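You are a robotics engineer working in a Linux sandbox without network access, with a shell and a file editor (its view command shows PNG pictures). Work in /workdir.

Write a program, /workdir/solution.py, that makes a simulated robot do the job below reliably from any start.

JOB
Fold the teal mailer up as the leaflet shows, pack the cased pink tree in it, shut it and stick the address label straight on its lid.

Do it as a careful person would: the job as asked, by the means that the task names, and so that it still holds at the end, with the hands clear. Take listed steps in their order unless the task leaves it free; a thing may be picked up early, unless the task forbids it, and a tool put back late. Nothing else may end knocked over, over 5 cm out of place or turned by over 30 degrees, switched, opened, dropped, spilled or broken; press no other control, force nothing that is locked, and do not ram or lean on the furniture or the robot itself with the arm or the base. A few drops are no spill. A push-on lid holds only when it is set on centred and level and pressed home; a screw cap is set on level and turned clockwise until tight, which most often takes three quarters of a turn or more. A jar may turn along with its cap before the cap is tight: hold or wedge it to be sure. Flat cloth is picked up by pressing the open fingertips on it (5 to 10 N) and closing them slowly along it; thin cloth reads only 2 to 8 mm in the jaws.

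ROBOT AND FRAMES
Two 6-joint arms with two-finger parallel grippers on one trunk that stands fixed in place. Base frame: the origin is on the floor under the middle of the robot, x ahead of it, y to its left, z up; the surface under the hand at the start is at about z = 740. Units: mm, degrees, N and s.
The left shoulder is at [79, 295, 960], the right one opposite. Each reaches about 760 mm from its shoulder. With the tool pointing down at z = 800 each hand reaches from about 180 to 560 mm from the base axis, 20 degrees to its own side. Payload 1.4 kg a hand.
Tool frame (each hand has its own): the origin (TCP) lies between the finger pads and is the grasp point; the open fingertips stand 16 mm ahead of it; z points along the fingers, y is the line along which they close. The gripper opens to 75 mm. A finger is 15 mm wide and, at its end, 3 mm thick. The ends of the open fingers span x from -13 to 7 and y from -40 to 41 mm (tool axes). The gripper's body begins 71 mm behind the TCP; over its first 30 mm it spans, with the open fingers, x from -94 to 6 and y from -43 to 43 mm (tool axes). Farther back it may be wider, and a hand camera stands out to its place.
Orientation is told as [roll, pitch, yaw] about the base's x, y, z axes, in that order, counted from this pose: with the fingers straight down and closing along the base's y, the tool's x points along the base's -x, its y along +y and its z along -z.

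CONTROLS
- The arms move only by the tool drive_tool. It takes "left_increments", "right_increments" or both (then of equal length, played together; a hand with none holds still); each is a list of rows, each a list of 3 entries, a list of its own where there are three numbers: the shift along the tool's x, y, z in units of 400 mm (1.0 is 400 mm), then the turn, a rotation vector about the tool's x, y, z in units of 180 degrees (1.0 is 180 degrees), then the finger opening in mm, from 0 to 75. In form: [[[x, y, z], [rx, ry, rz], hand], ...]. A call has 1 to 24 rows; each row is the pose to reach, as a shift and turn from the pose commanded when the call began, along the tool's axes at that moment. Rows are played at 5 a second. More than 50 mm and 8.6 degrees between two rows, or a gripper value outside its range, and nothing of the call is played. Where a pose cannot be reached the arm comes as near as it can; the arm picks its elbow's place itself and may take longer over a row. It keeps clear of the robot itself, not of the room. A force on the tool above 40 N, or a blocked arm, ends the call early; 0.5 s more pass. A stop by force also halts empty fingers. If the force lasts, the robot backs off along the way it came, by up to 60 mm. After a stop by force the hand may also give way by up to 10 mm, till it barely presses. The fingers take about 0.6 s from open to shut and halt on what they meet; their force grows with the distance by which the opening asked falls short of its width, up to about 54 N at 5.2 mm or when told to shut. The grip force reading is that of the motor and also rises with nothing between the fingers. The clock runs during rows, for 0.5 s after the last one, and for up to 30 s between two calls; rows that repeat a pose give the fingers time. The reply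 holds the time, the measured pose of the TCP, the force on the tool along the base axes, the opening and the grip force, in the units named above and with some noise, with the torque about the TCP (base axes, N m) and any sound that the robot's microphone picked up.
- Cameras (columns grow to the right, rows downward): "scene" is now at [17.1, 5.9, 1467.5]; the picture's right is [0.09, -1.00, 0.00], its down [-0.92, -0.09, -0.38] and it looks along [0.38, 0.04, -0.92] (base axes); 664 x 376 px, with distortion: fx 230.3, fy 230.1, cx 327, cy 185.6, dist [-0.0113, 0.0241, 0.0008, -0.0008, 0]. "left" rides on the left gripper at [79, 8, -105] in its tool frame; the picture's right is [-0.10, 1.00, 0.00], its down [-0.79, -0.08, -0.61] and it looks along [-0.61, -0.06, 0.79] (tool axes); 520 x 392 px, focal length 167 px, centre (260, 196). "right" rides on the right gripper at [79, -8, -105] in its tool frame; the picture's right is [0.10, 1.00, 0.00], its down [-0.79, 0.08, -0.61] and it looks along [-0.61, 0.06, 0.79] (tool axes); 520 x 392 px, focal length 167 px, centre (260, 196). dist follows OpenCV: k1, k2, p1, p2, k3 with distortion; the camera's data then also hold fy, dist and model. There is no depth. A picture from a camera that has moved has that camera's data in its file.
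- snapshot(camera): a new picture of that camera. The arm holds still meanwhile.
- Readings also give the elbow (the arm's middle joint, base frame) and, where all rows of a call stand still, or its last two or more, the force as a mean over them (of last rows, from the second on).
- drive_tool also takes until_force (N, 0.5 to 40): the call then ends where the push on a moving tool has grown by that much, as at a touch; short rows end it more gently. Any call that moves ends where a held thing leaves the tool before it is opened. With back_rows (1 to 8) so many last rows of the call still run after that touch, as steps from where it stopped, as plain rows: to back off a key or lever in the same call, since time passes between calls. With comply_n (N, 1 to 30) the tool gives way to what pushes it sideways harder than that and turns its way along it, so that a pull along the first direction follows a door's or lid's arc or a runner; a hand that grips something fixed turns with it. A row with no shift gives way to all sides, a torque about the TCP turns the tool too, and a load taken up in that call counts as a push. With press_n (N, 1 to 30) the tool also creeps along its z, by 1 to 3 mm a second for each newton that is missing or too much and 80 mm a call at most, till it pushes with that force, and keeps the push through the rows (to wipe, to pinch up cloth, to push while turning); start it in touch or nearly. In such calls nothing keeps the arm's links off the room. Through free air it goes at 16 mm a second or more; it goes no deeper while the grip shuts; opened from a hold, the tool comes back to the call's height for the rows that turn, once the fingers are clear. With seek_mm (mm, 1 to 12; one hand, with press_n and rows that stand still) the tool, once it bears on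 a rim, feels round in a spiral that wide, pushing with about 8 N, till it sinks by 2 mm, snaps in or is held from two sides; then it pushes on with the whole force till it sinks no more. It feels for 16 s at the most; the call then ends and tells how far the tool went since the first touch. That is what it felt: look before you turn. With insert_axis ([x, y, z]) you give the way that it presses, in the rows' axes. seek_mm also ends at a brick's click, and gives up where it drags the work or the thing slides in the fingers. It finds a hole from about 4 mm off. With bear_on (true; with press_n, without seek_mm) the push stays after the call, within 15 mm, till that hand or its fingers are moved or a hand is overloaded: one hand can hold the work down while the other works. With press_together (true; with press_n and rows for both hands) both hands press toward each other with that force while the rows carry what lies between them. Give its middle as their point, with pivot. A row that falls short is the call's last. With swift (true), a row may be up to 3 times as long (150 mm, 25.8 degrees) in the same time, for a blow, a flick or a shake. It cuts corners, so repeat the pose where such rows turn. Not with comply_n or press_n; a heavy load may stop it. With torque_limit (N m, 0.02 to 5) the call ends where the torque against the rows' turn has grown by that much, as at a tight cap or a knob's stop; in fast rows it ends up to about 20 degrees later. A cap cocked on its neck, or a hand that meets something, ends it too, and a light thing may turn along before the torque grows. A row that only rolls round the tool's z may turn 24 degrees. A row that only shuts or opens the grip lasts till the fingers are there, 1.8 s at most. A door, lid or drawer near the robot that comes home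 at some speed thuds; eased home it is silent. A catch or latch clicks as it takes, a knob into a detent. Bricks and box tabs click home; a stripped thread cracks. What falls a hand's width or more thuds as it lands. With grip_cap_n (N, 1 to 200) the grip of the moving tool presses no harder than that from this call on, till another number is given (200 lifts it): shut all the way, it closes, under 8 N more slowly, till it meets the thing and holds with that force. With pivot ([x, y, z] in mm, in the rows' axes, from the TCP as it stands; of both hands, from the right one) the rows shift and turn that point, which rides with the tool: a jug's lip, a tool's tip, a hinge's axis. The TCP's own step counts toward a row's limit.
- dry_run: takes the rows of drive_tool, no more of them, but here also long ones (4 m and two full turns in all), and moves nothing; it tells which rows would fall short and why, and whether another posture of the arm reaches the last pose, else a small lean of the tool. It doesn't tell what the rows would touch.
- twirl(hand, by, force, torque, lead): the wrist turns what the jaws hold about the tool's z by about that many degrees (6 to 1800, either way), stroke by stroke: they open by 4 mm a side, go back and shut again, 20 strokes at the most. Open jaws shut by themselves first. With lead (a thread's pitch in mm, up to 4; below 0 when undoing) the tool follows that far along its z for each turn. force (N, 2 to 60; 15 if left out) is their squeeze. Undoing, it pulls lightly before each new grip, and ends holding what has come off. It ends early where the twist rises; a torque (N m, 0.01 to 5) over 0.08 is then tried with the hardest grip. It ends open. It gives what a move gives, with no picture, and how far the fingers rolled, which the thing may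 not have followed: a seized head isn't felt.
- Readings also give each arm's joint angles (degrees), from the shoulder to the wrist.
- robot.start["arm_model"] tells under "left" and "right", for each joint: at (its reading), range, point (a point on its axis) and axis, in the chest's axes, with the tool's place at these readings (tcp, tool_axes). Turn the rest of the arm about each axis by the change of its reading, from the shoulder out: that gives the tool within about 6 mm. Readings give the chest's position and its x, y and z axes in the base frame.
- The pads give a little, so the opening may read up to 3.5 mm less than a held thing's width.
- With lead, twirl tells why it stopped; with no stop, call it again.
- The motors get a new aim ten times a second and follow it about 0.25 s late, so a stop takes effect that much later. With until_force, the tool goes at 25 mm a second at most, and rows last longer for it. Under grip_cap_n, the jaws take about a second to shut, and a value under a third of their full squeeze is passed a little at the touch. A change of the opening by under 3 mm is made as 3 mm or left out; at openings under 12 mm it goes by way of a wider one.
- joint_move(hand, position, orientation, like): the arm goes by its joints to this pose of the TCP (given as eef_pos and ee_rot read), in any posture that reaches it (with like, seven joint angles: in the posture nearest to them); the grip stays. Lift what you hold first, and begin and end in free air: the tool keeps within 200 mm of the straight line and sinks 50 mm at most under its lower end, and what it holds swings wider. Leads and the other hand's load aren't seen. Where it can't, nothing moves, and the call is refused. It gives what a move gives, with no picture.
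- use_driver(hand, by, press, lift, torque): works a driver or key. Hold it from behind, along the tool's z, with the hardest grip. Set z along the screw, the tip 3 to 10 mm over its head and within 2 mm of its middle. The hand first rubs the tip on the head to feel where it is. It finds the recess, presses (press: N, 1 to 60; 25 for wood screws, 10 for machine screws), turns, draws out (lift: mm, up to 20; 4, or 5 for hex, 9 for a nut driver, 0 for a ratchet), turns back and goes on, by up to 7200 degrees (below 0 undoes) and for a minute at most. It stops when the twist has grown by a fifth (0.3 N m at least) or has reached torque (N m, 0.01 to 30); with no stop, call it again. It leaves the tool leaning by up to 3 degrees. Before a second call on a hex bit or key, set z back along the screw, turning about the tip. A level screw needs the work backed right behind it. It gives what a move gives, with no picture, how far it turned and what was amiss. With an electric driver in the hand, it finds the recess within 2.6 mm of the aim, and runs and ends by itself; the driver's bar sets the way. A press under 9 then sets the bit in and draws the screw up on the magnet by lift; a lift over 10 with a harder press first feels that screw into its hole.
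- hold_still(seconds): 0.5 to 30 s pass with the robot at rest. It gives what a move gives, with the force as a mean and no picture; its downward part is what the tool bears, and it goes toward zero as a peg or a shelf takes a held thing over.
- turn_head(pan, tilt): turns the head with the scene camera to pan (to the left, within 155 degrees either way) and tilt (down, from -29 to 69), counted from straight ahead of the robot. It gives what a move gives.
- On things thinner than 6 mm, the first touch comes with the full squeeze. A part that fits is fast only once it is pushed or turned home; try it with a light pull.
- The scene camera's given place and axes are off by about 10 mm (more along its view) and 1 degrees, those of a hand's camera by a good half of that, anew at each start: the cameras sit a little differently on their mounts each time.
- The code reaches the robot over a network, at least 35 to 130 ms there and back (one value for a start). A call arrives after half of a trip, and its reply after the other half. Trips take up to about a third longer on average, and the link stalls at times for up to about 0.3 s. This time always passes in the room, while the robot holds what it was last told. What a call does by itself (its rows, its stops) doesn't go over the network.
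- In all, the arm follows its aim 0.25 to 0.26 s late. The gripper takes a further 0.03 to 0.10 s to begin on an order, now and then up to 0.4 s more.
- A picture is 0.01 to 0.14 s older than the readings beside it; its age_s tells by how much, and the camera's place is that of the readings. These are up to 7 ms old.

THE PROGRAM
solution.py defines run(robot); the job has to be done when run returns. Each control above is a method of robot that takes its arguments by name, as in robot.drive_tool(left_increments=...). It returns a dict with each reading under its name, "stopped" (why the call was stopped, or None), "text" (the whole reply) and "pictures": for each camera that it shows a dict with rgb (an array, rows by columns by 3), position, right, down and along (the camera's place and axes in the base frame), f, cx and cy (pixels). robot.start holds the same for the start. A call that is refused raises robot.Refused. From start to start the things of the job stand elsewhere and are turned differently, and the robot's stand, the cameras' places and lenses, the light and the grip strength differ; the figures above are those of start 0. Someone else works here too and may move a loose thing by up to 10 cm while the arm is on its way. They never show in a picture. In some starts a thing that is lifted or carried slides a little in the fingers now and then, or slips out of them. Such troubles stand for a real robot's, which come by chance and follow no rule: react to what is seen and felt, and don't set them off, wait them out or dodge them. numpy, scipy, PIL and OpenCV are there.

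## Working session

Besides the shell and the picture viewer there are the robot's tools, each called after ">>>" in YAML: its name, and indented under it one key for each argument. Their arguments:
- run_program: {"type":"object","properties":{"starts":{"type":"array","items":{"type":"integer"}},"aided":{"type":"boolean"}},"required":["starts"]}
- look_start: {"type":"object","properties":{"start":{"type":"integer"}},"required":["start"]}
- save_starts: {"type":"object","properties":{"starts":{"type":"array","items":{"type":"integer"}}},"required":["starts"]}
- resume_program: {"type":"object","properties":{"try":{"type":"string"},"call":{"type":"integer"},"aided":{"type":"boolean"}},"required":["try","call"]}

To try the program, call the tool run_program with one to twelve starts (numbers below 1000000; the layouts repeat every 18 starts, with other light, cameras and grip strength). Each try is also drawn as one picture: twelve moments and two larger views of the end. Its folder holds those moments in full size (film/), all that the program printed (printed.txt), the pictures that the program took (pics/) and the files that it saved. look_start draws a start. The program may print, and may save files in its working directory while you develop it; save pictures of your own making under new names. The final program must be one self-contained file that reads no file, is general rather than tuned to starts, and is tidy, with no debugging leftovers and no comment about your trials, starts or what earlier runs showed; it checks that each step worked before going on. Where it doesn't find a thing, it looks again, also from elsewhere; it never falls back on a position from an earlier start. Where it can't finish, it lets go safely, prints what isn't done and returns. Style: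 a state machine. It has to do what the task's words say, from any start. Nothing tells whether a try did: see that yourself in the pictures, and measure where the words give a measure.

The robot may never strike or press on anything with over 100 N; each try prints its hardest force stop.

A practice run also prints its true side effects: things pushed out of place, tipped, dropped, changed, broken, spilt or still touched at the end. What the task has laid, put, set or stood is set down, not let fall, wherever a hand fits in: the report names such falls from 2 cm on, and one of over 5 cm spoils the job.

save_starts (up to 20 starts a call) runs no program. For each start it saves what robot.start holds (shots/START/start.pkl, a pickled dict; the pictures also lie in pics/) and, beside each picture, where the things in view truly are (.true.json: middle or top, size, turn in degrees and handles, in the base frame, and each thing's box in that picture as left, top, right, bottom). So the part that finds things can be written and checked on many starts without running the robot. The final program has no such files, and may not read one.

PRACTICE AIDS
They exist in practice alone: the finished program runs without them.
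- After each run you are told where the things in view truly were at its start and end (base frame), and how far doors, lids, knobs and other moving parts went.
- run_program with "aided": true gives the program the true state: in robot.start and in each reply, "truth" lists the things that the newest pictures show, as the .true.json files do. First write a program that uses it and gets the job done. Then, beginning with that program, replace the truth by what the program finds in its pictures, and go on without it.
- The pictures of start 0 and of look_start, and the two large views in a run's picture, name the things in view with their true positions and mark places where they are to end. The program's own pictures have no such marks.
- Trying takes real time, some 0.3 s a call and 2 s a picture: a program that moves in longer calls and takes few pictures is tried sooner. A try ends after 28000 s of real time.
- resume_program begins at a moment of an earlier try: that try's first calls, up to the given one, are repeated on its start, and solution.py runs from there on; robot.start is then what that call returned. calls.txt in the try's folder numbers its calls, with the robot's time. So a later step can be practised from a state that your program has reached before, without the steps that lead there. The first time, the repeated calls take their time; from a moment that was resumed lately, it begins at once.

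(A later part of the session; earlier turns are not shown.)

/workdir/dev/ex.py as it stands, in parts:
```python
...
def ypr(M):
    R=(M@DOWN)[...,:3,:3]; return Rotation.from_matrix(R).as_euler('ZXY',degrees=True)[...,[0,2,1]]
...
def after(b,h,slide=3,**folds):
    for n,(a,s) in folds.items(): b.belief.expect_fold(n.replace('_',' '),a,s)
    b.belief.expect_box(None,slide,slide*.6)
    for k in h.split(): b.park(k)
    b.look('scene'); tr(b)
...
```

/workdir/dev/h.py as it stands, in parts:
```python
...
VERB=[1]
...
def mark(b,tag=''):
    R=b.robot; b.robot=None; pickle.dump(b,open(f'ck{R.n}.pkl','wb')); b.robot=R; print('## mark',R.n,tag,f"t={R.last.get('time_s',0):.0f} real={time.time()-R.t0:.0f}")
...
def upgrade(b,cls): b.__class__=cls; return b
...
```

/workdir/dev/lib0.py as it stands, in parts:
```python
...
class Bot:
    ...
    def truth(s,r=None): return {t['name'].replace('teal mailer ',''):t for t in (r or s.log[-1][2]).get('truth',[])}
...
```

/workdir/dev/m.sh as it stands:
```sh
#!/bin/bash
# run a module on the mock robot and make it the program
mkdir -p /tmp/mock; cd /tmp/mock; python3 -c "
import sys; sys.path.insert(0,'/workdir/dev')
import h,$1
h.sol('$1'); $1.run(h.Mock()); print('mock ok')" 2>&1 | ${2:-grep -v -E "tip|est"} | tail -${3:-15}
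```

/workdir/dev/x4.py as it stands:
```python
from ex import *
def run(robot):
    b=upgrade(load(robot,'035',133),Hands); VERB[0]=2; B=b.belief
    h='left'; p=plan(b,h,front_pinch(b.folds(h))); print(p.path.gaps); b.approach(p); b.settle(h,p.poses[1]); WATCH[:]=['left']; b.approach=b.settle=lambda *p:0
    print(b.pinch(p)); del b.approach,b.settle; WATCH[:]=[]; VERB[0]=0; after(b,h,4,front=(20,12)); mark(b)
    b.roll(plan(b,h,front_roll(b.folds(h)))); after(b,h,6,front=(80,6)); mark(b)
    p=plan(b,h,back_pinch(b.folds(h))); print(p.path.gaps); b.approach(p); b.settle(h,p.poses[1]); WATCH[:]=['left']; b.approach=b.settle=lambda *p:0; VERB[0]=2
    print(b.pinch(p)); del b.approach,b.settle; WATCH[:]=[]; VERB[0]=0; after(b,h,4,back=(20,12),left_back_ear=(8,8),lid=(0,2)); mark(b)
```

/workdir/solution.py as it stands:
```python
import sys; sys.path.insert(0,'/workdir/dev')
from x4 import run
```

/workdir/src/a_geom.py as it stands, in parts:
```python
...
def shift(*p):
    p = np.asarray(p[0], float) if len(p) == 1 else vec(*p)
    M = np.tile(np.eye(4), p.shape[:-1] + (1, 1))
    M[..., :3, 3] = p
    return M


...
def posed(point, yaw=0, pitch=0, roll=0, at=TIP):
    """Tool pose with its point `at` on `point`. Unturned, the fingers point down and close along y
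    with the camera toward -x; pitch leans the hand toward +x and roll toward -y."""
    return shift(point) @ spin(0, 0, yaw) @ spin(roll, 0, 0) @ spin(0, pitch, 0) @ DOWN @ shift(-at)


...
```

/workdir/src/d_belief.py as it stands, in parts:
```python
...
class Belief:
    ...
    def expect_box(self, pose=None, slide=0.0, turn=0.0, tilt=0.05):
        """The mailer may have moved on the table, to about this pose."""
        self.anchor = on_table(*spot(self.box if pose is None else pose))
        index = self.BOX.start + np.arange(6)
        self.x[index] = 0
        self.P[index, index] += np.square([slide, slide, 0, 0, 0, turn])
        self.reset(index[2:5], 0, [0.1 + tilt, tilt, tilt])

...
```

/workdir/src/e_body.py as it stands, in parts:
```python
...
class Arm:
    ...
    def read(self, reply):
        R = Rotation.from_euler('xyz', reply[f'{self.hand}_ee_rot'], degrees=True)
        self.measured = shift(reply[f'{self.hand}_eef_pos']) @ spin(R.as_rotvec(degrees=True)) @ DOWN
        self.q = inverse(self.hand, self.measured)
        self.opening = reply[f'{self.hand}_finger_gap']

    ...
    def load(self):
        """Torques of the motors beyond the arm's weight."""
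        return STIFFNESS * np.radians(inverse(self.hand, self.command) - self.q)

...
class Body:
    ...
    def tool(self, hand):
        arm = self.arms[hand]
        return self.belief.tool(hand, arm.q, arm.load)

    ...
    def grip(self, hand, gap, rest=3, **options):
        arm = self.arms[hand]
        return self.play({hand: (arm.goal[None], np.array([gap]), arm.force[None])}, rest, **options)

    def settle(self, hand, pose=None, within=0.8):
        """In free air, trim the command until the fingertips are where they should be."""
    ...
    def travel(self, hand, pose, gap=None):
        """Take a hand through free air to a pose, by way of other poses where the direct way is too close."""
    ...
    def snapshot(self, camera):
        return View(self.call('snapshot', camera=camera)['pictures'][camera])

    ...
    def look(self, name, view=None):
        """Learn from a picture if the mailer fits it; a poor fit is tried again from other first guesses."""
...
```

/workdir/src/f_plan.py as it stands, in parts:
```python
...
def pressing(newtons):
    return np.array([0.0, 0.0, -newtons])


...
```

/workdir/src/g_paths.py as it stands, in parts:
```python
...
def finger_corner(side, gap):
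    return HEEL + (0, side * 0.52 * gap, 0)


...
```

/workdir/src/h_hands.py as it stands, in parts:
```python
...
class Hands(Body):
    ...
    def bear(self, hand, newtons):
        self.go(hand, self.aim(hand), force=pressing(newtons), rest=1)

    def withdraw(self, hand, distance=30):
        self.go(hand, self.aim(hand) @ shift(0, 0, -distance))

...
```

View /workdir/w/a.png

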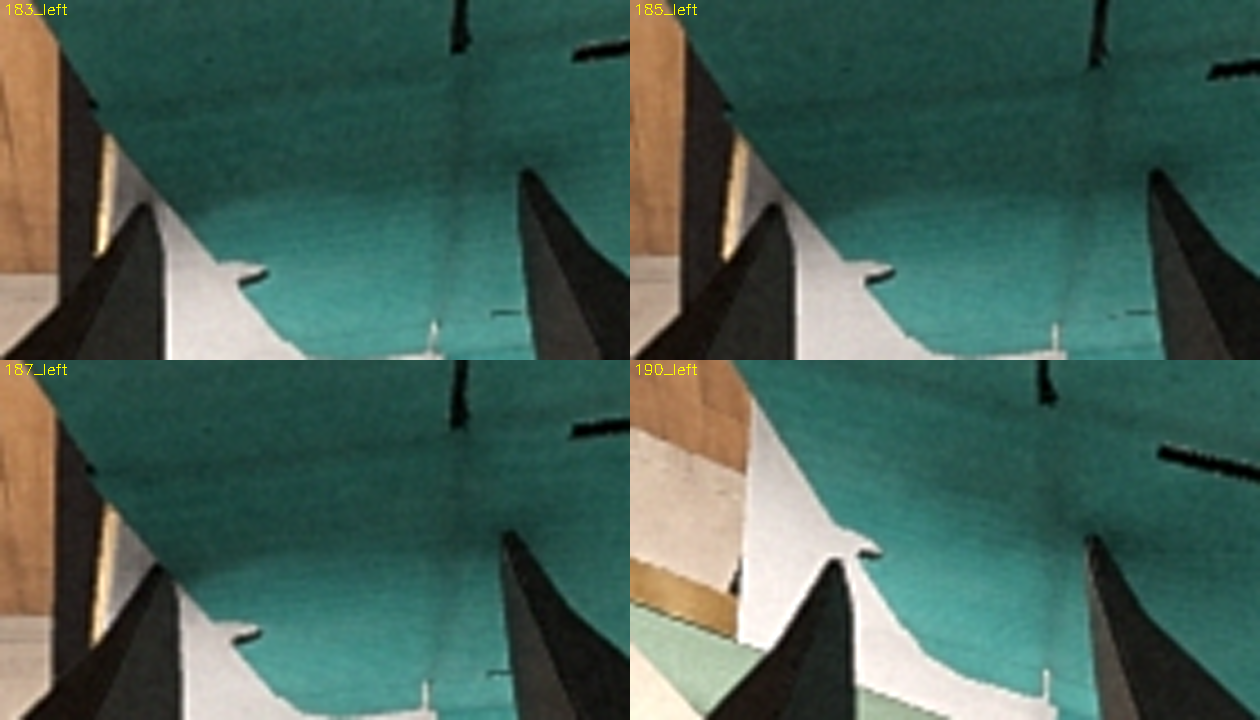

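```bash
cd /workdir; cat dev/lib0.py | cut -c1-200 | head -90; for r in 004 005 006 007 008; do echo "== $r"; cat runs/${r}*/solution.py | cut -c1-200; head -14 runs/${r}*/printed.txt | cut -c1-160; done
```

```text
import numpy as np, pickle, cv2
from kin import *
np.set_printoptions(precision=1,suppress=True,linewidth=200)
class Bot:
    def __init__(s,robot):
        s.r=robot; s.last=robot.start; s.n=0; s.log=[]
        s.cmd={h:s.meas(h) for h in SG}; s.gap={h:min(75,max(0,s.last[h+'_finger_gap'])) for h in SG}
    def meas(s,h): return T(rot(s.last[h+'_ee_rot']),s.last[h+'_eef_pos'])
    def q(s,h): return np.delete(s.last[h+'_joint angles'],2)
    def F(s,h): return np.array(s.last.get(h+'_mean force',s.last[h+'_ft_force']))
    def call(s,name,**k):
        r=getattr(s.r,name)(**k); s.n+=1
        if 'time_s' in r: s.last=r
        s.log.append((name,k,{a:b for a,b in r.items()}, {h:s.cmd[h].copy() for h in SG}))
        return r
    def save(s): pickle.dump(s.log,open('log.pkl','wb'))
    def jm(s,h,M):
        q=ik(h,M)
        r=s.call('joint_move',hand=h,position=M[:3,3].tolist(),orientation=rpy(M[:3,:3]).tolist(),like=np.insert(q,2,0).tolist()); s.cmd[h]=M.copy(); return r
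    def snap(s,c):
        r=s.call('snapshot',camera=c); return r['pictures'][c]
    def rows(s,paths,gaps=None,**k):
        args={}
        for h,P in paths.items():
            g=(gaps or {}).get(h,s.gap[h]); g=np.broadcast_to(g,len(P))
            I=inv(s.cmd[h]); rows=[]
            for M,gg in zip(P,g):
                D=I@M
                rows.append([(D[:3,3]/400).tolist(),(Rot.from_matrix(D[:3,:3]).as_rotvec()/np.pi).tolist(),float(gg)])
            args[h+'_increments']=rows; s.gap[h]=float(g[-1])
        r=s.call('drive_tool',**args,**k)
        for h,P in paths.items(): s.cmd[h]=P[-1].copy()
        if r['stopped']: print('STOPPED',r['stopped'])
        for l in r['text'].split('\n'):
            if 'reach' in l or 'sound' in l or 'hear' in l: print('   !!',l)
            if 'out of reach' in l: s.save(); raise RuntimeError('short')
        return r
    def go(s,gaps=None,step=30,turn=7,hold=0,opts={},**tg):
        n=1
        for h,M in tg.items():
            D=inv(s.cmd[h])@M
            n=max(n,int(np.ceil(np.linalg.norm(D[:3,3])/step)),int(np.ceil(np.degrees(Rot.from_matrix(D[:3,:3]).magnitude())/turn)))
        P={h:[lerp(s.cmd[h],M,(i+1)/n) for i in range(n)]+[M]*hold for h,M in tg.items()}
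        for i in range(0,n+hold,24): r=s.rows({h:p[i:i+24] for h,p in P.items()},gaps,**opts)
        return r
    def show(s,h,tag=''):
        M=s.meas(h); print(s.n,tag,h,'pos',M[:3,3],'err',M[:3,3]-s.cmd[h][:3,3],'rot',np.array(s.last[h+'_ee_rot']),'F',s.F(h),'gap',s.last[h+'_finger_gap'],s.last[h+'_grasp_force'])
    def truth(s,r=None): return {t['name'].replace('teal mailer ',''):t for t in (r or s.log[-1][2]).get('truth',[])}
def lerp(A,B,t):
    w=Rot.from_matrix(A[:3,:3].T@B[:3,:3]).as_rotvec()
    return T(A[:3,:3]@Rot.from_rotvec(w*t).as_matrix(),A[:3,3]*(1-t)+B[:3,3]*t)
def P(p,e): return T(rot(e),p)
TIP=np.array([0,0,16.])
def TP(W,p,e,tip=TIP): return W@T(rot(e),p)@T(None,-np.asarray(tip,float))
def Wtruth(tr):
    m=[t for t in tr if t['name']=='teal mailer'][0]
    return T(Rz(m['yaw']+90),(m['centre'][0],m['centre'][1],740))
def angles(r):
    return {t['name'][12:].replace('right','R').replace('left','L'):t['now'] for t in r.get('truth',[]) if 'now' in t and abs(t['now'])>0.4}
def mail(r):
    return [(t['centre'],t['yaw'],t['tilt']) for t in r.get('truth',[]) if t['name']=='teal mailer']
def tipw(b,W,h,tip=TIP): return app(inv(W)@b.meas(h),tip)
KP=np.array([75,70,80,22,17,12.])
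def push(h,M,f,tip=TIP):
    "command that makes the tool at M exert f (base axes, N) at tip"
    q=ik(h,M); return fk(h,q+np.degrees(jac(h,q,tip)[:3].T@np.asarray(f,float)/KP))
def HP(W,p,yaw,pitch,roll=0,tip=TIP): return W@T(Rz(yaw)@Rx(roll)@Ry(pitch)@R0,p)@T(None,-np.asarray(tip,float))
def resync(b,run,call):
    "restore the commanded poses after a resume"
    L=pickle.load(open(f'/workdir/runs/{run}/log.pkl','rb'))[:call]
    b.log=L; b.n=call
    for name,k,r,c in L:
        if 'time_s' in r: b.last=r
    name,k,r,c=L[-1]; b.cmd={h:c[h].copy() for h in SG}
    for name,k,r,c in L:
        for h in SG:
            if h+'_increments' in k: b.gap[h]=k[h+'_increments'][-1][2]
    name,k,r,c=L[-1]
    for h in SG:
        if h+'_increments' in k:
            x=k[h+'_increments'][-1]; b.cmd[h]=c[h]@T(Rot.from_rotvec(np.array(x[1])*np.pi).as_matrix(),np.array(x[0])*400)
        if name=='joint_move' and k['hand']==h: b.cmd[h]=T(rot(k['orientation']),k['position'])
def servo(b,h,M,n=1,gain=1.,lim=np.array([4,5,4,8,8,8.]),**k):
    "go to M, carrying over the lag of the joints"
    for i in range(n):
        dq=np.clip((ik(h,b.cmd[h])-b.q(h))*gain,-lim,lim)
        r=b.go(**{h:fk(h,ik(h,M)+dq)},**{'hold':1,**k})
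    return r
== 004
import sys; sys.path.insert(0,'/workdir/dev')
from lib0 import *
def run(robot):
    b=Bot(robot)
    b.call('turn_head',pan=0,tilt=55); b.snap('scene')
    def v(h,M):
        print(ik(h,M))
        if margin(h,M)<0: print('no'); return
        try: b.jm(h,M)
        except robot.Refused as e: print(e); return
        b.call('hold_still',seconds=1); b.snap(h); b.show(h)
    v('left',P([330,100,900],[0,-20,0]))
    v('left',P([400,60,850],[0,0,0]))
    v('left',P([690,60,930],[0,-60,-20]))
    v('left',P([560,190,850],[0,-15,0]))
    v('right',P([470,-270,880],[0,0,0]))
    v('right',P([440,-270,820],[0,-30,0]))
    v('right',P([500,-160,830],[-30,-10,-70]))
    v('right',P([380,-160,900],[0,0,0]))
    v('left',P([400,40,900],[0,-30,0]))
    v('right',P([400,-50,900],[60,0,0]))
    b.snap('left'); b.snap('scene')
    b.save()
[ 38.2   9.5 112.3  42.3 102.2  36.4]
5  left pos [331.1  99.1 901.7] err [ 1.1 -0.9  1.7] rot [ -0.2 -20.2   0.1] F [ 0.9 -0.5  0.7] gap 75.0 0.1
[32.  45.1 71.5 63.4 90.  32. ]
8  left pos [400.7  59.2 850.8] err [ 0.7 -0.8  0.8] rot [ 0.  -0.2  0.1] F [-0.9  0.3 -0.1] gap 75.0 0.0
[21.  55.2 53.6 11.2 90.9  0.5]
11  left pos [690.6  61.  934.2] err [0.6 1.  4.2] rot [ -0.5 -60.2 -19.3] F [-3.6  1.5 -0.4] gap 75.0 0.1
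[12.4 56.7 49.6 59.  93.2 12. ]
14  left pos [559.3 191.8 846.7] err [-0.7  1.8 -3.3] rot [  0.  -14.7  -0.1] F [ 3.6 -0.3  0.3] gap 75.0 0.1
[ 3.8 44.3 66.  69.7 90.   3.8]
17  right pos [ 472.  -268.7  882. ] err [2.  1.3 2. ] rot [ 0.2 -0.8  0.1] F [-1.3  0.  -0. ] gap 75.0 0.1
[  5.1  18.6 124.5   7.   92.6   4.4]
20  right pos [ 440.7 -269.8  818.9] err [ 0.7  0.2 -1.1] rot [ -0.1 -29.7   0.3] F [ 1.5 -0.1 -0.2] gap 75.0 0.1
None
no
== 005
import sys; sys.path.insert(0,'/workdir/dev')
from lib0 import *
def run(robot):
    b=Bot(robot)
    def v(h,M):
        if margin(h,M)<0: print('no',ik(h,M)); return
        try: b.jm(h,M)
        except robot.Refused as e: print(e); return
        b.call('hold_still',seconds=.5)
    v('left',P([420,170,900],[0,-50,-20])); v('right',P([420,-170,900],[0,-50,20]))
    for g in (75,50,25,0,75):
        b.go(left=b.cmd['left'],right=b.cmd['right'],gaps=dict(left=g,right=g),hold=4)
        print(b.last['left_finger_gap'],b.last['right_finger_gap'])
        b.snap('left'); b.snap('right')
    # right camera looks at the left gripper
    v('right',P([440,-20,930],[70,0,0])@T(Rz(0)))
    for e,p in [([0,0,0],[310,110,900]),([0,0,-60],[330,100,900]),([0,0,60],[330,120,900]),([0,0,-110],[330,140,900]),([-50,0,0],[330,50,920]),([0,-50,0],[350,100,900])]:
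        v('left',P(p,e)); b.snap('right')
    b.save()
75.0 75.0
50.0 50.0
25.0 25.0
0.0 0.0
74.8 74.8
== 006
import sys; sys.path.insert(0,'/workdir/dev')
from lib0 import *
def run(robot):
    b=Bot(robot)
    def v(h,M):
        if margin(h,M)<0: print('no',ik(h,M)); return
        try: b.jm(h,M)
        except robot.Refused as e: print(e); return
        b.call('hold_still',seconds=.5)
    b.go(left=b.cmd['left'],right=b.cmd['right'],gaps=dict(left=0,right=0),hold=4)
    v('right',P([440,-60,960],[80,0,0]))
    for e,p in [([0,0,0],[350,70,900]),([0,0,-30],[360,70,900]),([0,0,30],[350,70,900]),([0,0,-75],[370,110,900]),([0,0,70],[360,70,900]),([-30,0,0],[350,60,920])]:
        v('left',P(p,e)); b.snap('right')
    b.snap('scene')
    b.save()
== 007
import sys; sys.path.insert(0,'/workdir/dev')
from lib0 import *
def run(robot):
    b=Bot(robot); W=Wtruth(robot.start['truth'])
    def st(tag,h='right'):
        r=b.log[-1][2]; print(b.n,tag,'tip',tipw(b,W,h),'cmd',app(inv(W)@b.cmd[h],TIP),'F',b.F(h),angles(r),mail(r))
    b.go(left=b.cmd['left'],right=b.cmd['right'],gaps=dict(left=0,right=0),hold=3)
    eL=[-25,-15,0]; eR=[20,-10,0]
    b.jm('left',TP(W,[0,30,60],eL)); b.jm('right',TP(W,[0,-230,60],eR))
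    b.snap('left'); b.snap('right')
    for z in (20,10,5,0,-5,-10,-15):
        b.go(left=TP(W,[0,30,z],eL),right=TP(W,[0,-230,max(z,-10)],eR),hold=3); st('L','left'); st('R')
    b.snap('left'); b.snap('right')
    b.save()
6 L tip [ 1.4 28.  23. ] cmd [-0. 30. 20.] F [-0.9 -0.1  1.2] {} [([401.0, 14.0, 741.0], -96.0, 0)]
6 R tip [   1.1 -228.5   22.1] cmd [  -0. -230.   20.] F [ 0.6 -0.1  1.2] {} [([401.0, 14.0, 741.0], -96.0, 0)]
7 L tip [ 0.1 28.6 12.5] cmd [-0. 30. 10.] F [0.3 0.2 0.7] {} [([401.0, 14.0, 741.0], -96.0, 0)]
7 R tip [   0.3 -229.    11.7] cmd [  -0. -230.   10.] F [ 0.  -0.3  1.3] {} [([401.0, 14.0, 741.0], -96.0, 0)]
8 L tip [ 0.7 28.5  8.8] cmd [-0. 30.  5.] F [ 0.2 -0.3  1. ] {} [([401.0, 14.0, 741.0], -96.0, 0)]
8 R tip [   0.6 -229.2    6.1] cmd [  -0. -230.    5.] F [ 0.1 -0.1  1.4] {} [([401.0, 14.0, 741.0], -96.0, 0)]
9 L tip [ 0.6 28.5  2.8] cmd [-0. 30.  0.] F [-0.9  0.6  1.3] {} [([401.0, 14.0, 741.0], -96.0, 0)]
9 R tip [   0.3 -229.5    1.4] cmd [  -0. -230.   -0.] F [-0.4  0.   1. ] {} [([401.0, 14.0, 741.0], -96.0, 0)]
10 L tip [ 0.6 28.3  2.6] cmd [-0. 30. -5.] F [-0.7  0.4  4.1] {} [([401.0, 14.0, 741.0], -96.0, 0)]
10 R tip [   1.1 -229.1    0.5] cmd [  -0. -230.   -5.] F [-1.1 -0.6  5. ] {} [([401.0, 14.0, 741.0], -96.0, 0)]
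11 L tip [ 1.7 26.9  2.2] cmd [ -0.  30. -10.] F [-2.9  2.   6.4] {} [([402.0, 13.0, 741.0], -96.0, 0)]
11 R tip [   0.9 -228.9    0.2] cmd [  -0. -230.  -10.] F [-2.5 -1.   8.4] {} [([402.0, 13.0, 741.0], -96.0, 0)]
12 L tip [ 2.4 24.8  1.7] cmd [ -0.  30. -15.] F [-2.2  2.2  8.4] {} [([403.0, 12.0, 741.0], -96.0, 0)]
12 R tip [   0.9 -228.9    0.2] cmd [  -0. -230.  -10.] F [-2.2 -1.2  7.8] {} [([403.0, 12.0, 741.0], -96.0, 0)]
== 008
import sys; sys.path.insert(0,'/workdir/dev')
from lib0 import *
def run(robot):
    b=Bot(robot); W=Wtruth(robot.start['truth'])
    def st(tag,h='right'):
        r=b.log[-1][2]; print(b.n,tag,'tip',tipw(b,W,h),'cmd',app(inv(W)@b.cmd[h],TIP),'F',b.F(h),angles(r),mail(r))
    b.go(left=b.cmd['left'],right=b.cmd['right'],gaps=dict(left=0,right=0),hold=3)
    eL=[-25,-15,0]; eR=[20,-10,0]
    b.jm('left',TP(W,[0,30,60],eL)); b.jm('right',TP(W,[0,-230,60],eR))
    b.snap('right')
    b.go(left=TP(W,[0,30,5],eL),right=TP(W,[0,-230,5],eR),hold=1)
    b.go(left=TP(W,[0,32,-15],eL),right=TP(W,[0,-230,-2],eR),hold=2); st('R')
    for y,z in [(-220,-2),(-214,-2),(-210,-2),(-206,-2),(-202,-2),(-202,2),(-202,6),(-202,12),(-200,20)]:
        b.go(right=TP(W,[0,y,z],eR),hold=2); st('R')
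    b.snap('left'); b.snap('right')
    for y,z in [(-190,25),(-175,40),(-160,45),(-190,20),(-230,20)]:
        b.go(right=TP(W,[0,y,z],eR),hold=2,step=8); st('R')
    b.snap('right')
    b.save()
6 R tip [   0.4 -228.9    0.6] cmd [  -0. -230.   -2.] F [-0.3 -0.7  3.2] {} [([403.0, 12.0, 741.0], -96.0, 0)]
7 R tip [   0.2 -227.5    0.4] cmd [  -0. -220.   -2.] F [-2.1 -4.   4.7] {} [([403.0, 12.0, 741.0], -96.0, 0)]
8 R tip [   0.4 -226.9    0.5] cmd [  -0. -214.   -2.] F [-1.2 -6.5  6.7] {} [([403.0, 12.0, 741.0], -96.0, 0)]
9 R tip [   0.  -214.2    0.7] cmd [  -0. -210.   -2.] F [-2.5 -2.9  4.4] {} [([403.0, 12.0, 741.0], -96.0, 0)]
10 R tip [   1.  -210.1    1.3] cmd [  -0. -206.   -2.] F [-2.  -1.1  1.8] {} [([403.0, 12.0, 741.0], -96.0, 0)]
11 R tip [   1.4 -209.6    0.7] cmd [  -0. -202.   -2.] F [-3.6 -3.7  5.4] {} [([403.0, 12.0, 741.0], -96.0, 0)]
12 R tip [   0.9 -209.6    1. ] cmd [  -0. -202.    2.] F [-0.9 -2.7 -0.2] {} [([403.0, 12.0, 741.0], -96.0, 0)]
13 R tip [  -1.5 -209.8    1.6] cmd [  -0. -202.    6.] F [-0.6 -2.1 -1.6] {} [([403.0, 12.0, 741.0], -96.0, 0)]
14 R tip [  -0.1 -206.3    9.3] cmd [  -0. -202.   12.] F [ 1.2 -0.4 -2.4] {} [([403.0, 12.0, 741.0], -96.0, 0)]
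15 R tip [  -1.1 -202.7   17.1] cmd [  -0. -200.   20.] F [ 0.8 -0.2 -2.4] {} [([403.0, 12.0, 741.0], -96.0, 0)]
18 R tip [  -1.2 -191.    22. ] cmd [  -0. -190.   25.] F [-0.1 -0.4 -1.5] {} [([403.0, 12.0, 741.0], -96.0, 0)]
19 R tip [  -1.6 -175.6   36.8] cmd [  -0. -175.   40.] F [ 0.2 -0.4 -1.3] {} [([403.0, 12.0, 741.0], -96.0, 0)]
20 R tip [  -1.1 -160.1   42.8] cmd [  -0. -160.   45.] F [-1.4 -0.7 -0.9] {} [([403.0, 12.0, 741.0], -96.0, 0)]
21 R tip [   0.8 -189.7   21.4] cmd [  -0. -190.   20.] F [0.5 0.7 0.7] {} [([403.0, 12.0, 741.0], -96.0, 0)]
```

```bash
cd /workdir; grep -l "'front wall'" runs/0[01]*/printed.txt runs/020*/printed.txt; r=$(grep -l "'front wall'" runs/0[01]*/printed.txt | head -1); d=$(dirname $r); grep -n -i -B1 -A9 "gaps=" $d/solution.py | cut -c1-210 | head -24; grep -B3 -m4 "'front wall'" $r | cut -c1-190
```

```text
runs/014_start8/printed.txt
runs/016_start6/printed.txt
runs/017_start6/printed.txt
runs/018_start6/printed.txt
runs/019_start6/printed.txt
8-        r=b.log[-1][2]; print(b.n,tag,tipw(b,W,h,tip),'F',Wr.T@b.F(h),list(angles(r).items()),mail(r)[0][:2])
9:    b.go(left=b.cmd['left'],right=b.cmd['right'],gaps=dict(left=40,right=20),hold=3)
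10-    tl=[6,0,16]; tip=[6,10,16]
11-    L=lambda p:HP(W,p,-80,-30,0,tl)
12-    b.jm('left',L([0,20,60]))
13-    b.snap('left')
14-    b.go(left=L([0,20,5]),hold=1)
15-    b.go(left=push('left',L([0,20,2]),[0,0,-6]),hold=2)
16-    b.go(left=push('left',L([30,20,2]),[3,0,-6]),hold=2,step=8); st('drag','left',tl)
17-    W=Wtruth(b.log[-1][2]['truth']); Wr=W[:3,:3]
18-    b.go(left=L([0,20,20])); b.go(left=L([15,20,5]),hold=1)
11 [-124    0] [-126.5  -28.7    2.2] F [-1.7 -2.6  7.3] [] ([422.0, 11.0, 741.0], -97.0)
12 [-117    0] [-114.6  -27.6    2.6] F [-3.4 -2.5  1.8] [] ([422.0, 11.0, 741.0], -97.0)
13 [-116    0] [-112.5  -28.     2.6] F [-6.3 -0.2 -0. ] [] ([423.0, 11.0, 741.0], -97.0)
14 [-115.8    5. ] [-111.2  -28.4    6. ] F [-3.3  1.2 -2.2] [('front wall', 2.7)] ([423.0, 10.0, 741.0], -97.0)
15 [-114.1   14.8] [-80.3 -24.   27.1] F [ 0.1 -0.  -0.8] [('front wall', 0.9)] ([424.0, 10.0, 741.0], -96.0)
16 [-108.4   28.5] [-77.7 -28.5  32.6] F [ 0.4  0.7 -1.9] [('front wall', 0.9)] ([424.0, 10.0, 741.0], -96.0)
17 [-99.3  40.3] [-76.9 -34.9  35. ] F [ 0.1  0.5 -1.7] [('front wall', 0.9)] ([424.0, 10.0, 741.0], -96.0)
```

```bash
cd /workdir; sed -n 8,40p runs/016_start6/solution.py | cut -c1-230; cut -c1-170 runs/016_start6/printed.txt | head -24
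```

```text
    b.go(left=b.cmd['left'],right=b.cmd['right'],gaps=dict(left=30,right=0),hold=3)
    tl=[6,0,16]; tip=[6,0,16]
    L=lambda p:HP(W,p,-70,-35,0,tl)
    b.jm('left',L([0,0,60]))
    b.snap('left')
    b.go(left=L([0,0,5]),hold=1)
    b.go(left=push('left',L([0,0,2]),[0,0,-6]),hold=2)
    b.go(left=push('left',L([-50,0,2]),[-3,0,-6]),hold=2,step=8); st('drag','left',tl)
    W=Wtruth(b.log[-1][2]['truth']); Wr=W[:3,:3]
    b.go(left=L([0,0,20])); b.go(left=L([25,30,5]),hold=1)
    b.go(left=push('left',L([25,30,2]),[0,0,-22]),hold=2)
    Rr=lambda x,z,ro:HP(W,[x,-55,z],85,-35,-ro,tip)
    b.jm('right',Rr(-135,40,20))
    def mv(x,z,f,ro=20,tag=''):
        b.go(right=push('right',Rr(x,z,ro),Wr@f,tip),hold=2,step=6,turn=4); st(tag,tip=tip)
    def edge(th,N,Ft):
        c,s=np.cos(np.radians(th)),np.sin(np.radians(th))
        mv(-59-57.5*c-1,57.5*s-12,[N*c+Ft*s,0,-N*s+Ft*c],tag=f'edge{th}')
    def back(th,r=46,Ft=0):
        c,s=np.cos(np.radians(th)),np.sin(np.radians(th))
        mv(-59-r*c-4*s,r*s-4*c,[Ft*s,0,Ft*c],tag=f'back{th}')
    mv(-135,-12,[0,0,0]); edge(0,4,0)
    for th in (8,16,25,40,55): edge(th,4,2)
    b.snap('right')
    mv(-125,20,[0,0,0],tag='off')
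    edge(55,2,2); edge(70,1,2); back(90,Ft=2)
    mv(-115,35,[0,0,0],tag='off')
    back(90,Ft=2); back(105,Ft=2); back(120,Ft=2)
    b.snap('left')
    mv(-105,45,[0,0,0],tag='off')
    b.call('hold_still',seconds=10); st('wait')
    b.save()
6 drag [-37.   -5.9   4.3] F [ 3.9 -0.4  5.2] [] [422.0, -78.0]
11  [-135.1  -55.9  -10.3] F [0.6 0.3 1.3] [] [420.0, -77.0]
12 edge0 [-117.1  -54.4   -9.8] F [-5.  -0.7  4.4] [] [420.0, -77.0]
13 edge8 [-116.2  -54.5   -3.6] F [-2.4  0.3 -4.5] [('front wall', 5.8)] [420.0, -77.0]
14 edge16 [-115.5  -55.5    1.7] F [-3.   1.3 -5.7] [('front wall', 10.0)] [420.0, -78.0]
15 edge25 [-114.8  -57.3    7.2] F [-3.1  1.2 -4.8] [('front wall', 10.6)] [421.0, -78.0]
16 edge40 [-91.4 -53.7  30.6] F [-0.9  0.8 -2.1] [] [422.0, -79.0]
17 edge55 [-82.3 -57.8  40.1] F [-0.6  0.8 -2. ] [] [422.0, -79.0]
19 off [-124.8  -56.    20.5] F [ 0.6 -0.3  1.7] [] [422.0, -79.0]
20 edge55 [-82.4 -55.3  40.2] F [-1.5 -0.1 -0.8] [] [422.0, -79.0]
21 edge70 [-69.4 -54.1  47.4] F [-1.4  0.4 -0.5] [] [422.0, -79.0]
22 back90 [-52.7 -53.4  52.8] F [-2.6 -0.7  0.6] [] [422.0, -79.0]
23 off [-115.   -55.2   33.5] F [ 0.9  0.5 -1.5] [] [422.0, -79.0]
24 back90 [-54.1 -53.1  51.7] F [-2.2 -0.8  0.7] [] [422.0, -79.0]
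25 back105 [-42.7 -53.9  50.2] F [-2.  -0.5  0.6] [] [422.0, -79.0]
26 back120 [-33.8 -55.6  44. ] F [-1.8 -0.3  1.2] [] [422.0, -79.0]
28 off [-105.5  -54.1   43.5] F [ 1.5  0.6 -0.8] [] [422.0, -79.0]
29 wait [-106.3  -49.1   46.6] F [ 1.   0.2 -0.5] [] [422.0, -79.0]
```

```bash
cd /workdir; for r in 018 019 020; do sed -n 9,30p runs/${r}*/solution.py | cut -c1-230; cut -c1-190 runs/${r}*/printed.txt | head -12; done
```

```text
    Rr=lambda x,z,ro,y=-45:HP(W,[x,y,z],85,-35,-ro,tip)
    def mv(x,z,ro=35,tag='',n=1,y=-45):
        servo(b,'right',Rr(x,z,ro,y),n,step=8,turn=4); st(tag,tip=tip)
    def back(th,r=42,ro=35,n=1):
        c,s=np.cos(np.radians(th)),np.sin(np.radians(th))
        mv(-59-r*c-4*s,r*s-4*c,ro,f'back{th}',n)
    mv(-138,20); mv(-135,-10); mv(-102,-8)
    for th in (10,20,30,40,50): back(th)
    back(50); back(35); back(20); back(60); back(70);back(80,ro=25); back(90,ro=20); back(90,ro=20)
    back(60,ro=20); back(45,ro=20);back(100,ro=20); back(110,ro=25); back(120,ro=30); back(130,ro=35); back(130,ro=35)
    b.snap('left'); b.snap('right')
    back(100,ro=20); back(80,ro=15); back(60,ro=15)
    b.call('hold_still',seconds=20); st('wait')
    b.save()
21  [-138.2  -45.3   19.4] F [ 0.4 -0.1  0. ] [('front wall', 8.9)] [426.0, -79.0] (-91.0, 0)
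   !! right hand out of reach, approached as far as the arm can: row 4 (row 4: the arm would meet the robot's body; short by 5.0 mm and 0.0 degrees)
Traceback (most recent call last):
  File "solution.py", line 15, in run
    mv(-138,20); mv(-135,-10); mv(-102,-8)
                 ~~^^^^^^^^^^
  File "solution.py", line 11, in mv
    servo(b,'right',Rr(x,z,ro,y),n,step=8,turn=4); st(tag,tip=tip)
21  [-138.8  -44.4   20.3] F [ 0.3 -0.3  0. ] [('front wall', 8.9)] [426.0, -79.0] (-91.0, 0)
22  [-129.9  -45.1   -8. ] F [-0.1 -1.1  1.7] [('front wall', 8.9)] [426.0, -79.0] (-91.0, 0)
23  [-112.2  -45.5  -11.3] F [-2.7 -0.3  1.3] [('front wall', 5.3)] [426.0, -79.0] (-91.0, 0)
24 back10 [-110.6  -46.2   -3.2] F [-2.3  1.1 -2. ] [('front wall', 12.9)] [426.0, -79.0] (-91.0, 0)
25 back20 [-107.4  -46.8    5.4] F [-3.5 -0.7 -0.2] [('front wall', 21.5)] [426.0, -79.0] (-91.0, 0)
26 back30 [-104.1  -48.1   11.4] F [-3.9  2.8 -8.4] [('front wall', 26.8)] [427.0, -79.0] (-91.0, 0)
27 back40 [-97.1 -48.6  22.2] F [-2.8  0.8 -4.1] [('front wall', 38.8)] [427.0, -79.0] (-91.0, 0)
28 back50 [-93.9 -48.5  25.3] F [-5.5 -0.9 -2. ] [('front wall', 43.1)] [427.0, -79.0] (-91.0, 0)
29 back50 [-91.1 -48.4  28.1] F [-5.5 -1.2 -1.9] [('front wall', 46.6)] [427.0, -79.0] (-91.0, 0)
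30 back35 [-96.5 -48.2  21.7] F [-9.3 -4.3  7.4] [('front wall', 38.4)] [427.0, -79.0] (-91.0, 0)
31 back20 [-104.5  -48.     7.3] F [-5.3 -3.   5.1] [('front wall', 22.6)] [427.0, -79.0] (-91.0, 0)
32 back60 [-88.1 -48.2  29.2] F [-9.2 -3.2  2.8] [('front wall', 47.5)] [427.0, -79.0] (-91.0, 0)
    Rr=lambda x,z,ro,y=-45:HP(W,[x,y,z],85,-35,-ro,tip)
    def mv(x,z,f=(0,0,0),ro=20,tag='',q=0):
        b.go(right=push('right',Rr(x,z,ro),Wr@f,tip),hold=1,step=10,turn=5)
        if not q: st(tag,tip=tip)
    def back(th,Ft=0,r=44,ro=20,q=0):
        c,s=np.cos(np.radians(th)),np.sin(np.radians(th))
        mv(-59-r*c-3*s,r*s-3*c,[Ft*s,0,Ft*c],ro,f'back{th}',q)
    def off(a):
        back(a,q=1); mv(-125,25,tag='OFF')
    off(50)
    back(60,q=1);back(75,4,q=1); back(90,6); b.call('hold_still',seconds=30); st('wait'); back(70,q=1); off(50)
    back(60,q=1);back(75,3,q=1); back(90,5,q=1); back(105,6); back(120,6); back(135,6); back(150,6)
    back(120,q=1); back(90,q=1); off(70)
    b.call('hold_still',seconds=30); st('wait')
    b.save()
38 OFF [-126.3  -47.    23.2] F [ 0.9 -0.1 -0.7] [43.1] [427.0, -80.0] -91.0
41 back90 [-62.1 -47.1  46. ] F [-4.9 -0.4 -1. ] [83.3] [427.0, -80.0] -91.0
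42 wait [-62.1 -42.5  49.3] F [-4.6 -0.1 -0.4] [83.8] [427.0, -80.0] -91.0
45 OFF [-125.7  -45.4   22.2] F [ 1.3  0.4 -1. ] [48.2] [427.0, -80.0] -91.0
49 back105 [-52.  -47.   43.9] F [-4.8  0.7  1.2] [97.5] [427.0, -80.0] -91.0
50 back120 [-40.5 -47.   40.2] F [-5.  -0.6  3.1] [116.1] [427.0, -80.0] -91.0
51 back135 [-31.8 -46.3  32.3] F [-4.1 -0.3  4.4] [134.7, -0.9, -0.9] [427.0, -80.0] -91.0
52 back150 [-28.9 -46.1  27.8] F [-7.9 -3.7 13.4] [-13.1, 141.4, -13.1] [427.0, -80.0] -91.0
56 OFF [-125.5  -44.7   24. ] F [ 1.7 -0.7 -0.8] [-1.2, 74.6, -1.2] [428.0, -80.0] -91.0
57 wait [-126.4  -39.7   27.2] F [ 0.8  0.1 -0.6] [-1.2, 74.6, -1.2] [428.0, -80.0] -91.0
```

```bash
cd /workdir; cat > dev/x4.py <<'E'
from ex import *
def ang(b,n='teal mailer front wall'):
    for c in ('left','scene'):
        b.snapshot(c)
        if n in b.robot.fresh: return b.robot.truth[n]['now']
def run(robot):
    b=upgrade(load(robot,'035',133),Hands); VERB[0]=0; B=b.belief; h='left'; a=b.arms[h]
    for press,cap,r0,pitch,short in ((14,10,-3,-35,14),(22,18,-3,-35,14),(22,18,-5,-35,14),(22,10,-3,-35,14),(14,10,-5,-35,14),(22,14,-3,-25,14)):
        def P(roll,z,sh,gap): return B.box@shift(-59+sh,45,CARD+z)@posed((0,0,0),-90,pitch,-roll,finger_corner(1,gap))
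        a.contact=finger_corner(1,66)
        b.travel(h,P(r0,35,short,73),73); b.look(h); b.go(h,P(r0,6,short,73),rest=1); b.settle(h); b.go(h,P(r0,0,short,73)); b.bear(h,press)
        b.grip(h,62,rest=2,grip_cap_n=cap); out=[a.opening,b.robot.last[h+'_grasp_force']]
        for r in (0,3,6):
            b.go(h,P(r,0,short-2,64),gap=59 if r else 62,force=pressing(press),turn=1.5,rest=1); out+=['|',ang(b),a.opening,b.robot.last[h+'_grasp_force'],round(ypr(inv(B.box)@b.tool(h))[2],1)]
        print(press,cap,r0,pitch,*out); b.go(h,shift(0,0,12)@b.tool(h),gap=75,pace=4,grip_cap_n=200); B.expect_box(None,3,1)
E
dev/m.sh x4
```

```text
14 10 -3 -35 62.0 0 | None 62.0 0 0.3 | None 59.0 0 -2.7 | None 59.0 0 -5.7
22 18 -3 -35 62.0 0 | None 62.0 0 0.5 | None 59.0 0 -2.6 | None 59.0 0 -5.6
  MOCK clear left [ -0.6  -3.8  61.3 253.8]
  MOCK clear left [ -0.6  -3.8  61.3 253.8]
  MOCK clear left [ -3.5  -3.4  61.3 253.8]
22 18 -5 -35 62.0 0 | None 62.0 0 0.5 | None 59.0 0 -2.6 | None 59.0 0 -5.6
22 10 -3 -35 62.0 0 | None 62.0 0 0.5 | None 59.0 0 -2.6 | None 59.0 0 -5.6
  MOCK clear left [ -0.6  -3.8  61.3 253.8]
  MOCK clear left [ -0.6  -3.8  61.3 253.8]
  MOCK clear left [ -3.5  -3.4  61.3 253.8]
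14 10 -5 -35 62.0 0 | None 62.0 0 0.3 | None 59.0 0 -2.7 | None 59.0 0 -5.7
22 14 -3 -25 62.0 0 | None 62.0 0 0.5 | None 59.0 0 -2.6 | None 59.0 0 -5.6
mock ok
```

>>> resume_program:
  try: "035_start8"
  call: 133
  aided: true

```text
start 8: the program ran to its end; ended at 315 s after 97 calls; force stops 0; side effects: none; picture: runs/038_start8/film.png
truly, at the start (base frame, mm): teal mailer middle [401.0, 14.0, 741.0], turned -96.0 degrees; cased pink tree middle [578.0, 191.0, 760.0], turned 142.0 degrees; teal mailer inside top [405.0, 14.0, 743.0], turned -96.0 degrees; address label middle [566.0, -280.0, 815.0], turned -73.0 degrees; orange carnelian tree middle [371.0, 485.0, 772.0], turned -90.0 degrees; yellow citrine tree middle [406.0, 425.0, 772.0], turned -90.0 degrees; purple amethyst tree middle [451.0, 485.0, 772.0], turned -90.0 degrees; blue sodalite tree middle [486.0, 425.0, 772.0], turned -90.0 degrees; stepped side middle [483.0, 551.0, 850.0], turned -90.0 degrees; stepped side middle [483.0, 599.0, 850.0], turned -90.0 degrees; slotted block middle [484.0, 575.0, 750.0], turned -90.0 degrees; green aventurine tree middle [536.0, 485.0, 772.0], turned -90.0 degrees; new roller middle [531.0, -750.0, 766.0], turned -90.0 degrees; roller cradle middle [531.0, -745.0, 752.0], turned -90.0 degrees; red garnet tree middle [571.0, 425.0, 772.0], turned -90.0 degrees; teal mailer left inner wall middle [421.0, 195.0, 741.0], turned to 0.0 degrees (shut 90.0, open 0.0)
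truly, at the end (base frame, mm): teal mailer middle [406.0, -71.0, 742.0], turned -66.0 degrees; cased pink tree middle [578.0, 191.0, 760.0], turned 142.0 degrees; teal mailer inside top [410.0, -69.0, 743.0], turned -66.0 degrees; address label middle [566.0, -280.0, 815.0], turned -73.0 degrees; teal mailer front wall middle [326.0, -107.0, 742.0], turned to 0.0 degrees (shut 90.0, open 0.0); teal mailer left front ear middle [281.0, -6.0, 742.0], turned to 0.0 degrees (shut 90.0, open 0.0); teal mailer left outer wall middle [358.0, 36.0, 742.0], turned to 0.0 degrees (shut 90.0, open 0.0); teal mailer left wall top middle [344.0, 66.0, 742.0], turned to 0.1 degrees (shut 90.0, open 0.0); teal mailer left inner wall middle [332.0, 93.0, 752.0], turned to 21.6 degrees (shut 90.0, open 0.0); teal mailer right front ear middle [373.0, -208.0, 742.0], turned to 0.0 degrees (shut 90.0, open 0.0); teal mailer back wall middle [486.0, -35.0, 742.0], turned to -0.0 degrees (shut 90.0, open 0.0); teal mailer left back ear middle [439.0, 66.0, 742.0], turned to 0.0 degrees (shut 90.0, open 0.0); teal mailer right outer wall middle [454.0, -178.0, 742.0], turned to 0.1 degrees (shut 90.0, open 0.0); teal mailer right wall top middle [468.0, -208.0, 742.0], turned to 0.0 degrees (shut 90.0, open 0.0); teal mailer right back ear middle [531.0, -137.0, 742.0], turned to 0.0 degrees (shut 90.0, open 0.0); teal mailer right inner wall middle [480.0, -235.0, 750.0], turned to 17.1 degrees (shut 90.0, open 0.0)
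truly, parts that move: teal mailer left inner wall turns from 90 (shut) to 0 (open) degrees: 0 at the start, 0 to 21.6 on the way, 21.6 at the end; teal mailer right front ear turns from 90 (shut) to 0 (open) degrees: 0 at the start, 0 to 0 on the way, 0 at the end; teal mailer right inner wall turns from 90 (shut) to 0 (open) degrees: 16.9 at the start, 16.9 to 17.1 on the way, 17.1 at the end; teal mailer right wall top turns from 90 (shut) to 0 (open) degrees: 0 at the start, 0 to 0 on the way, 0 at the end; teal mailer front wall turns from 90 (shut) to 0 (open) degrees: 0 at the start, 0 to 9.4 on the way, 0 at the end; teal mailer left front ear turns from 90 (shut) to 0 (open) degrees: 0 at the start, 0 to 0 on the way, 0 at the end; teal mailer left outer wall turns from 90 (shut) to 0 (open) degrees: -0 at the start, -0 to -0 on the way, 0 at the end; teal mailer left wall top turns from 90 (shut) to 0 (open) degrees: 0.1 at the start, 0.1 to 0.1 on the way, 0.1 at the end
14 10 -3 -35 63.6 4.1 | 2.1 63.6 4.1 -0.2 | 6.0 62.4 8.8 -3.7 | 9.1 62.2 7.9 -6.5
22 18 -3 -35 63.6 5.9 | 1.8 63.6 5.8 -0.1 | 6.2 61.4 13.9 -4.1 | 9.2 61.2 13.0 -7.0
22 18 -5 -35 62.6 1.0 | 2.1 62.6 1.4 -0.6 | 5.9 61.6 11.7 -4.1 | 9.4 61.6 11.0 -7.3
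22 10 -3 -35 68.2 7.6 | 1.2 68.0 7.7 0.3 | 4.8 68.0 6.7 -2.7 | 8.5 66.2 13.6 -6.1
14 10 -5 -35 61.6 0.0 | 1.7 61.6 0.1 -0.3 | 5.1 60.0 8.5 -3.8 | 8.3 60.0 8.0 -6.7
22 14 -3 -25 66.0 8.6 | 1.8 65.6 15.7 -0.1 | 5.1 65.4 14.5 -2.9 | 8.6 65.2 13.5 -6.0
```

```bash
cd /workdir; python3 - <<'E'
s=open('dev/x4.py').read()
s=s.replace("((14,10,-3,-35,14),(22,18,-3,-35,14),(22,18,-5,-35,14),(22,10,-3,-35,14),(14,10,-5,-35,14),(22,14,-3,-25,14))","((14,10,-3,-35,14),)")
s=s.replace("for r in (0,3,6):","for r in (0,3,6,9,12,15,18,22,26,32,40,48,55):").replace("gap=59 if r else 62","gap=50 if r>13 else 56 if r>7 else 59 if r else 62")
open('dev/x4.py','w').write(s)
E
dev/m.sh x4 | tail -1
```

```text
mock ok
```

>>> resume_program:
  try: "035_start8"
  call: 133
  aided: true

```text
start 8: the program ran to its end; ended at 248 s after 38 calls; force stops 0; side effects: none; picture: runs/039_start8/film.png
truly, at the start (base frame, mm): teal mailer middle [401.0, 14.0, 741.0], turned -96.0 degrees; cased pink tree middle [578.0, 191.0, 760.0], turned 142.0 degrees; teal mailer inside top [405.0, 14.0, 743.0], turned -96.0 degrees; address label middle [566.0, -280.0, 815.0], turned -73.0 degrees; orange carnelian tree middle [371.0, 485.0, 772.0], turned -90.0 degrees; yellow citrine tree middle [406.0, 425.0, 772.0], turned -90.0 degrees; purple amethyst tree middle [451.0, 485.0, 772.0], turned -90.0 degrees; blue sodalite tree middle [486.0, 425.0, 772.0], turned -90.0 degrees; stepped side middle [483.0, 551.0, 850.0], turned -90.0 degrees; stepped side middle [483.0, 599.0, 850.0], turned -90.0 degrees; slotted block middle [484.0, 575.0, 750.0], turned -90.0 degrees; green aventurine tree middle [536.0, 485.0, 772.0], turned -90.0 degrees; new roller middle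 [531.0, -750.0, 766.0], turned -90.0 degrees; roller cradle middle [531.0, -745.0, 752.0], turned -90.0 degrees; red garnet tree middle [571.0, 425.0, 772.0], turned -90.0 degrees; teal mailer left inner wall middle [421.0, 195.0, 741.0], turned to 0.0 degrees (shut 90.0, open 0.0)
truly, at the end (base frame, mm): teal mailer middle [407.0, -66.0, 742.0], turned -66.0 degrees; cased pink tree middle [578.0, 191.0, 760.0], turned 142.0 degrees; teal mailer inside top [411.0, -64.0, 743.0], turned -66.0 degrees; address label middle [566.0, -280.0, 815.0], turned -73.0 degrees; teal mailer front wall middle [327.0, -101.0, 742.0], turned to 0.0 degrees (shut 90.0, open 0.0); teal mailer left front ear middle [283.0, 1.0, 742.0], turned to 0.0 degrees (shut 90.0, open 0.0); teal mailer left outer wall middle [359.0, 42.0, 742.0], turned to 0.0 degrees (shut 90.0, open 0.0); teal mailer left wall top middle [346.0, 71.0, 742.0], turned to 0.1 degrees (shut 90.0, open 0.0); teal mailer left inner wall middle [334.0, 99.0, 752.0], turned to 21.6 degrees (shut 90.0, open 0.0); teal mailer back wall middle [488.0, -30.0, 742.0], turned to -0.0 degrees (shut 90.0, open 0.0); teal mailer left back ear middle [441.0, 71.0, 742.0], turned to 0.0 degrees (shut 90.0, open 0.0); teal mailer right front ear middle [373.0, -202.0, 742.0], turned to 0.0 degrees (shut 90.0, open 0.0); teal mailer right outer wall middle [455.0, -173.0, 742.0], turned to 0.0 degrees (shut 90.0, open 0.0); teal mailer right wall top middle [468.0, -202.0, 742.0], turned to 0.0 degrees (shut 90.0, open 0.0); teal mailer right back ear middle [532.0, -132.0, 742.0], turned to 0.0 degrees (shut 90.0, open 0.0); teal mailer right inner wall middle [481.0, -230.0, 750.0], turned to 16.9 degrees (shut 90.0, open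 0.0)
truly, parts that move: teal mailer left inner wall turns from 90 (shut) to 0 (open) degrees: 0 at the start, 0 to 21.6 on the way, 21.6 at the end; teal mailer right front ear turns from 90 (shut) to 0 (open) degrees: 0 at the start, 0 to 0 on the way, 0 at the end; teal mailer right inner wall turns from 90 (shut) to 0 (open) degrees: 16.9 at the start, 16.9 to 16.9 on the way, 16.9 at the end; teal mailer right wall top turns from 90 (shut) to 0 (open) degrees: 0 at the start, 0 to 0 on the way, 0 at the end; teal mailer front wall turns from 90 (shut) to 0 (open) degrees: 0 at the start, 0 to 11.4 on the way, 0 at the end; teal mailer left front ear turns from 90 (shut) to 0 (open) degrees: 0 at the start, 0 to 0 on the way, 0 at the end; teal mailer left outer wall turns from 90 (shut) to 0 (open) degrees: -0 at the start, -0 to -0 on the way, 0 at the end; teal mailer left wall top turns from 90 (shut) to 0 (open) degrees: 0.1 at the start, 0.1 to 0.1 on the way, 0.1 at the end
14 10 -3 -35 63.4 0.8 | 1.7 63.4 0.9 0.0 | 5.3 60.8 8.9 -3.2 | 8.4 60.8 7.9 -6.1 | 11.4 60.8 7.5 -9.2 | 0.0 56.2 0.1 -13.3 | 0.0 49.6 0.1 -16.2 | 0.0 49.4 0.1 -19.7 | 0.0 49.4 0.1 -23.9 | 0.0 49.2 0.0 -27.8 | 0.0 49.2 0.0 -34.1 | 0.0 49.2 0.0 -42.5 | 0.0 49.2 0.0 -49.9 | 0.0 49.2 0.0 -56.8
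```

```bash
cd /workdir; python3 - <<'E'
s=open('dev/x4.py').read()
s=s.replace("((14,10,-3,-35,14),)","((22,18,-4,-35,16),(28,28,-4,-35,16),(28,28,-4,-25,16))")
s=s.replace("(0,3,6,9,12,15,18,22,26,32,40,48,55)","(3,9,12,15,18,24,32,45,55)")
s=s.replace("        print(press","            if out[-2]<1: break\n        print(press")
s+="        if out[-2]>1: b.withdraw(h,20); after(b,h,4,front=(28,10)); mark(b); break\n"
open('dev/x4.py','w').write(s)
E
dev/m.sh x4 | tail -1
```

```text
mock ok
```

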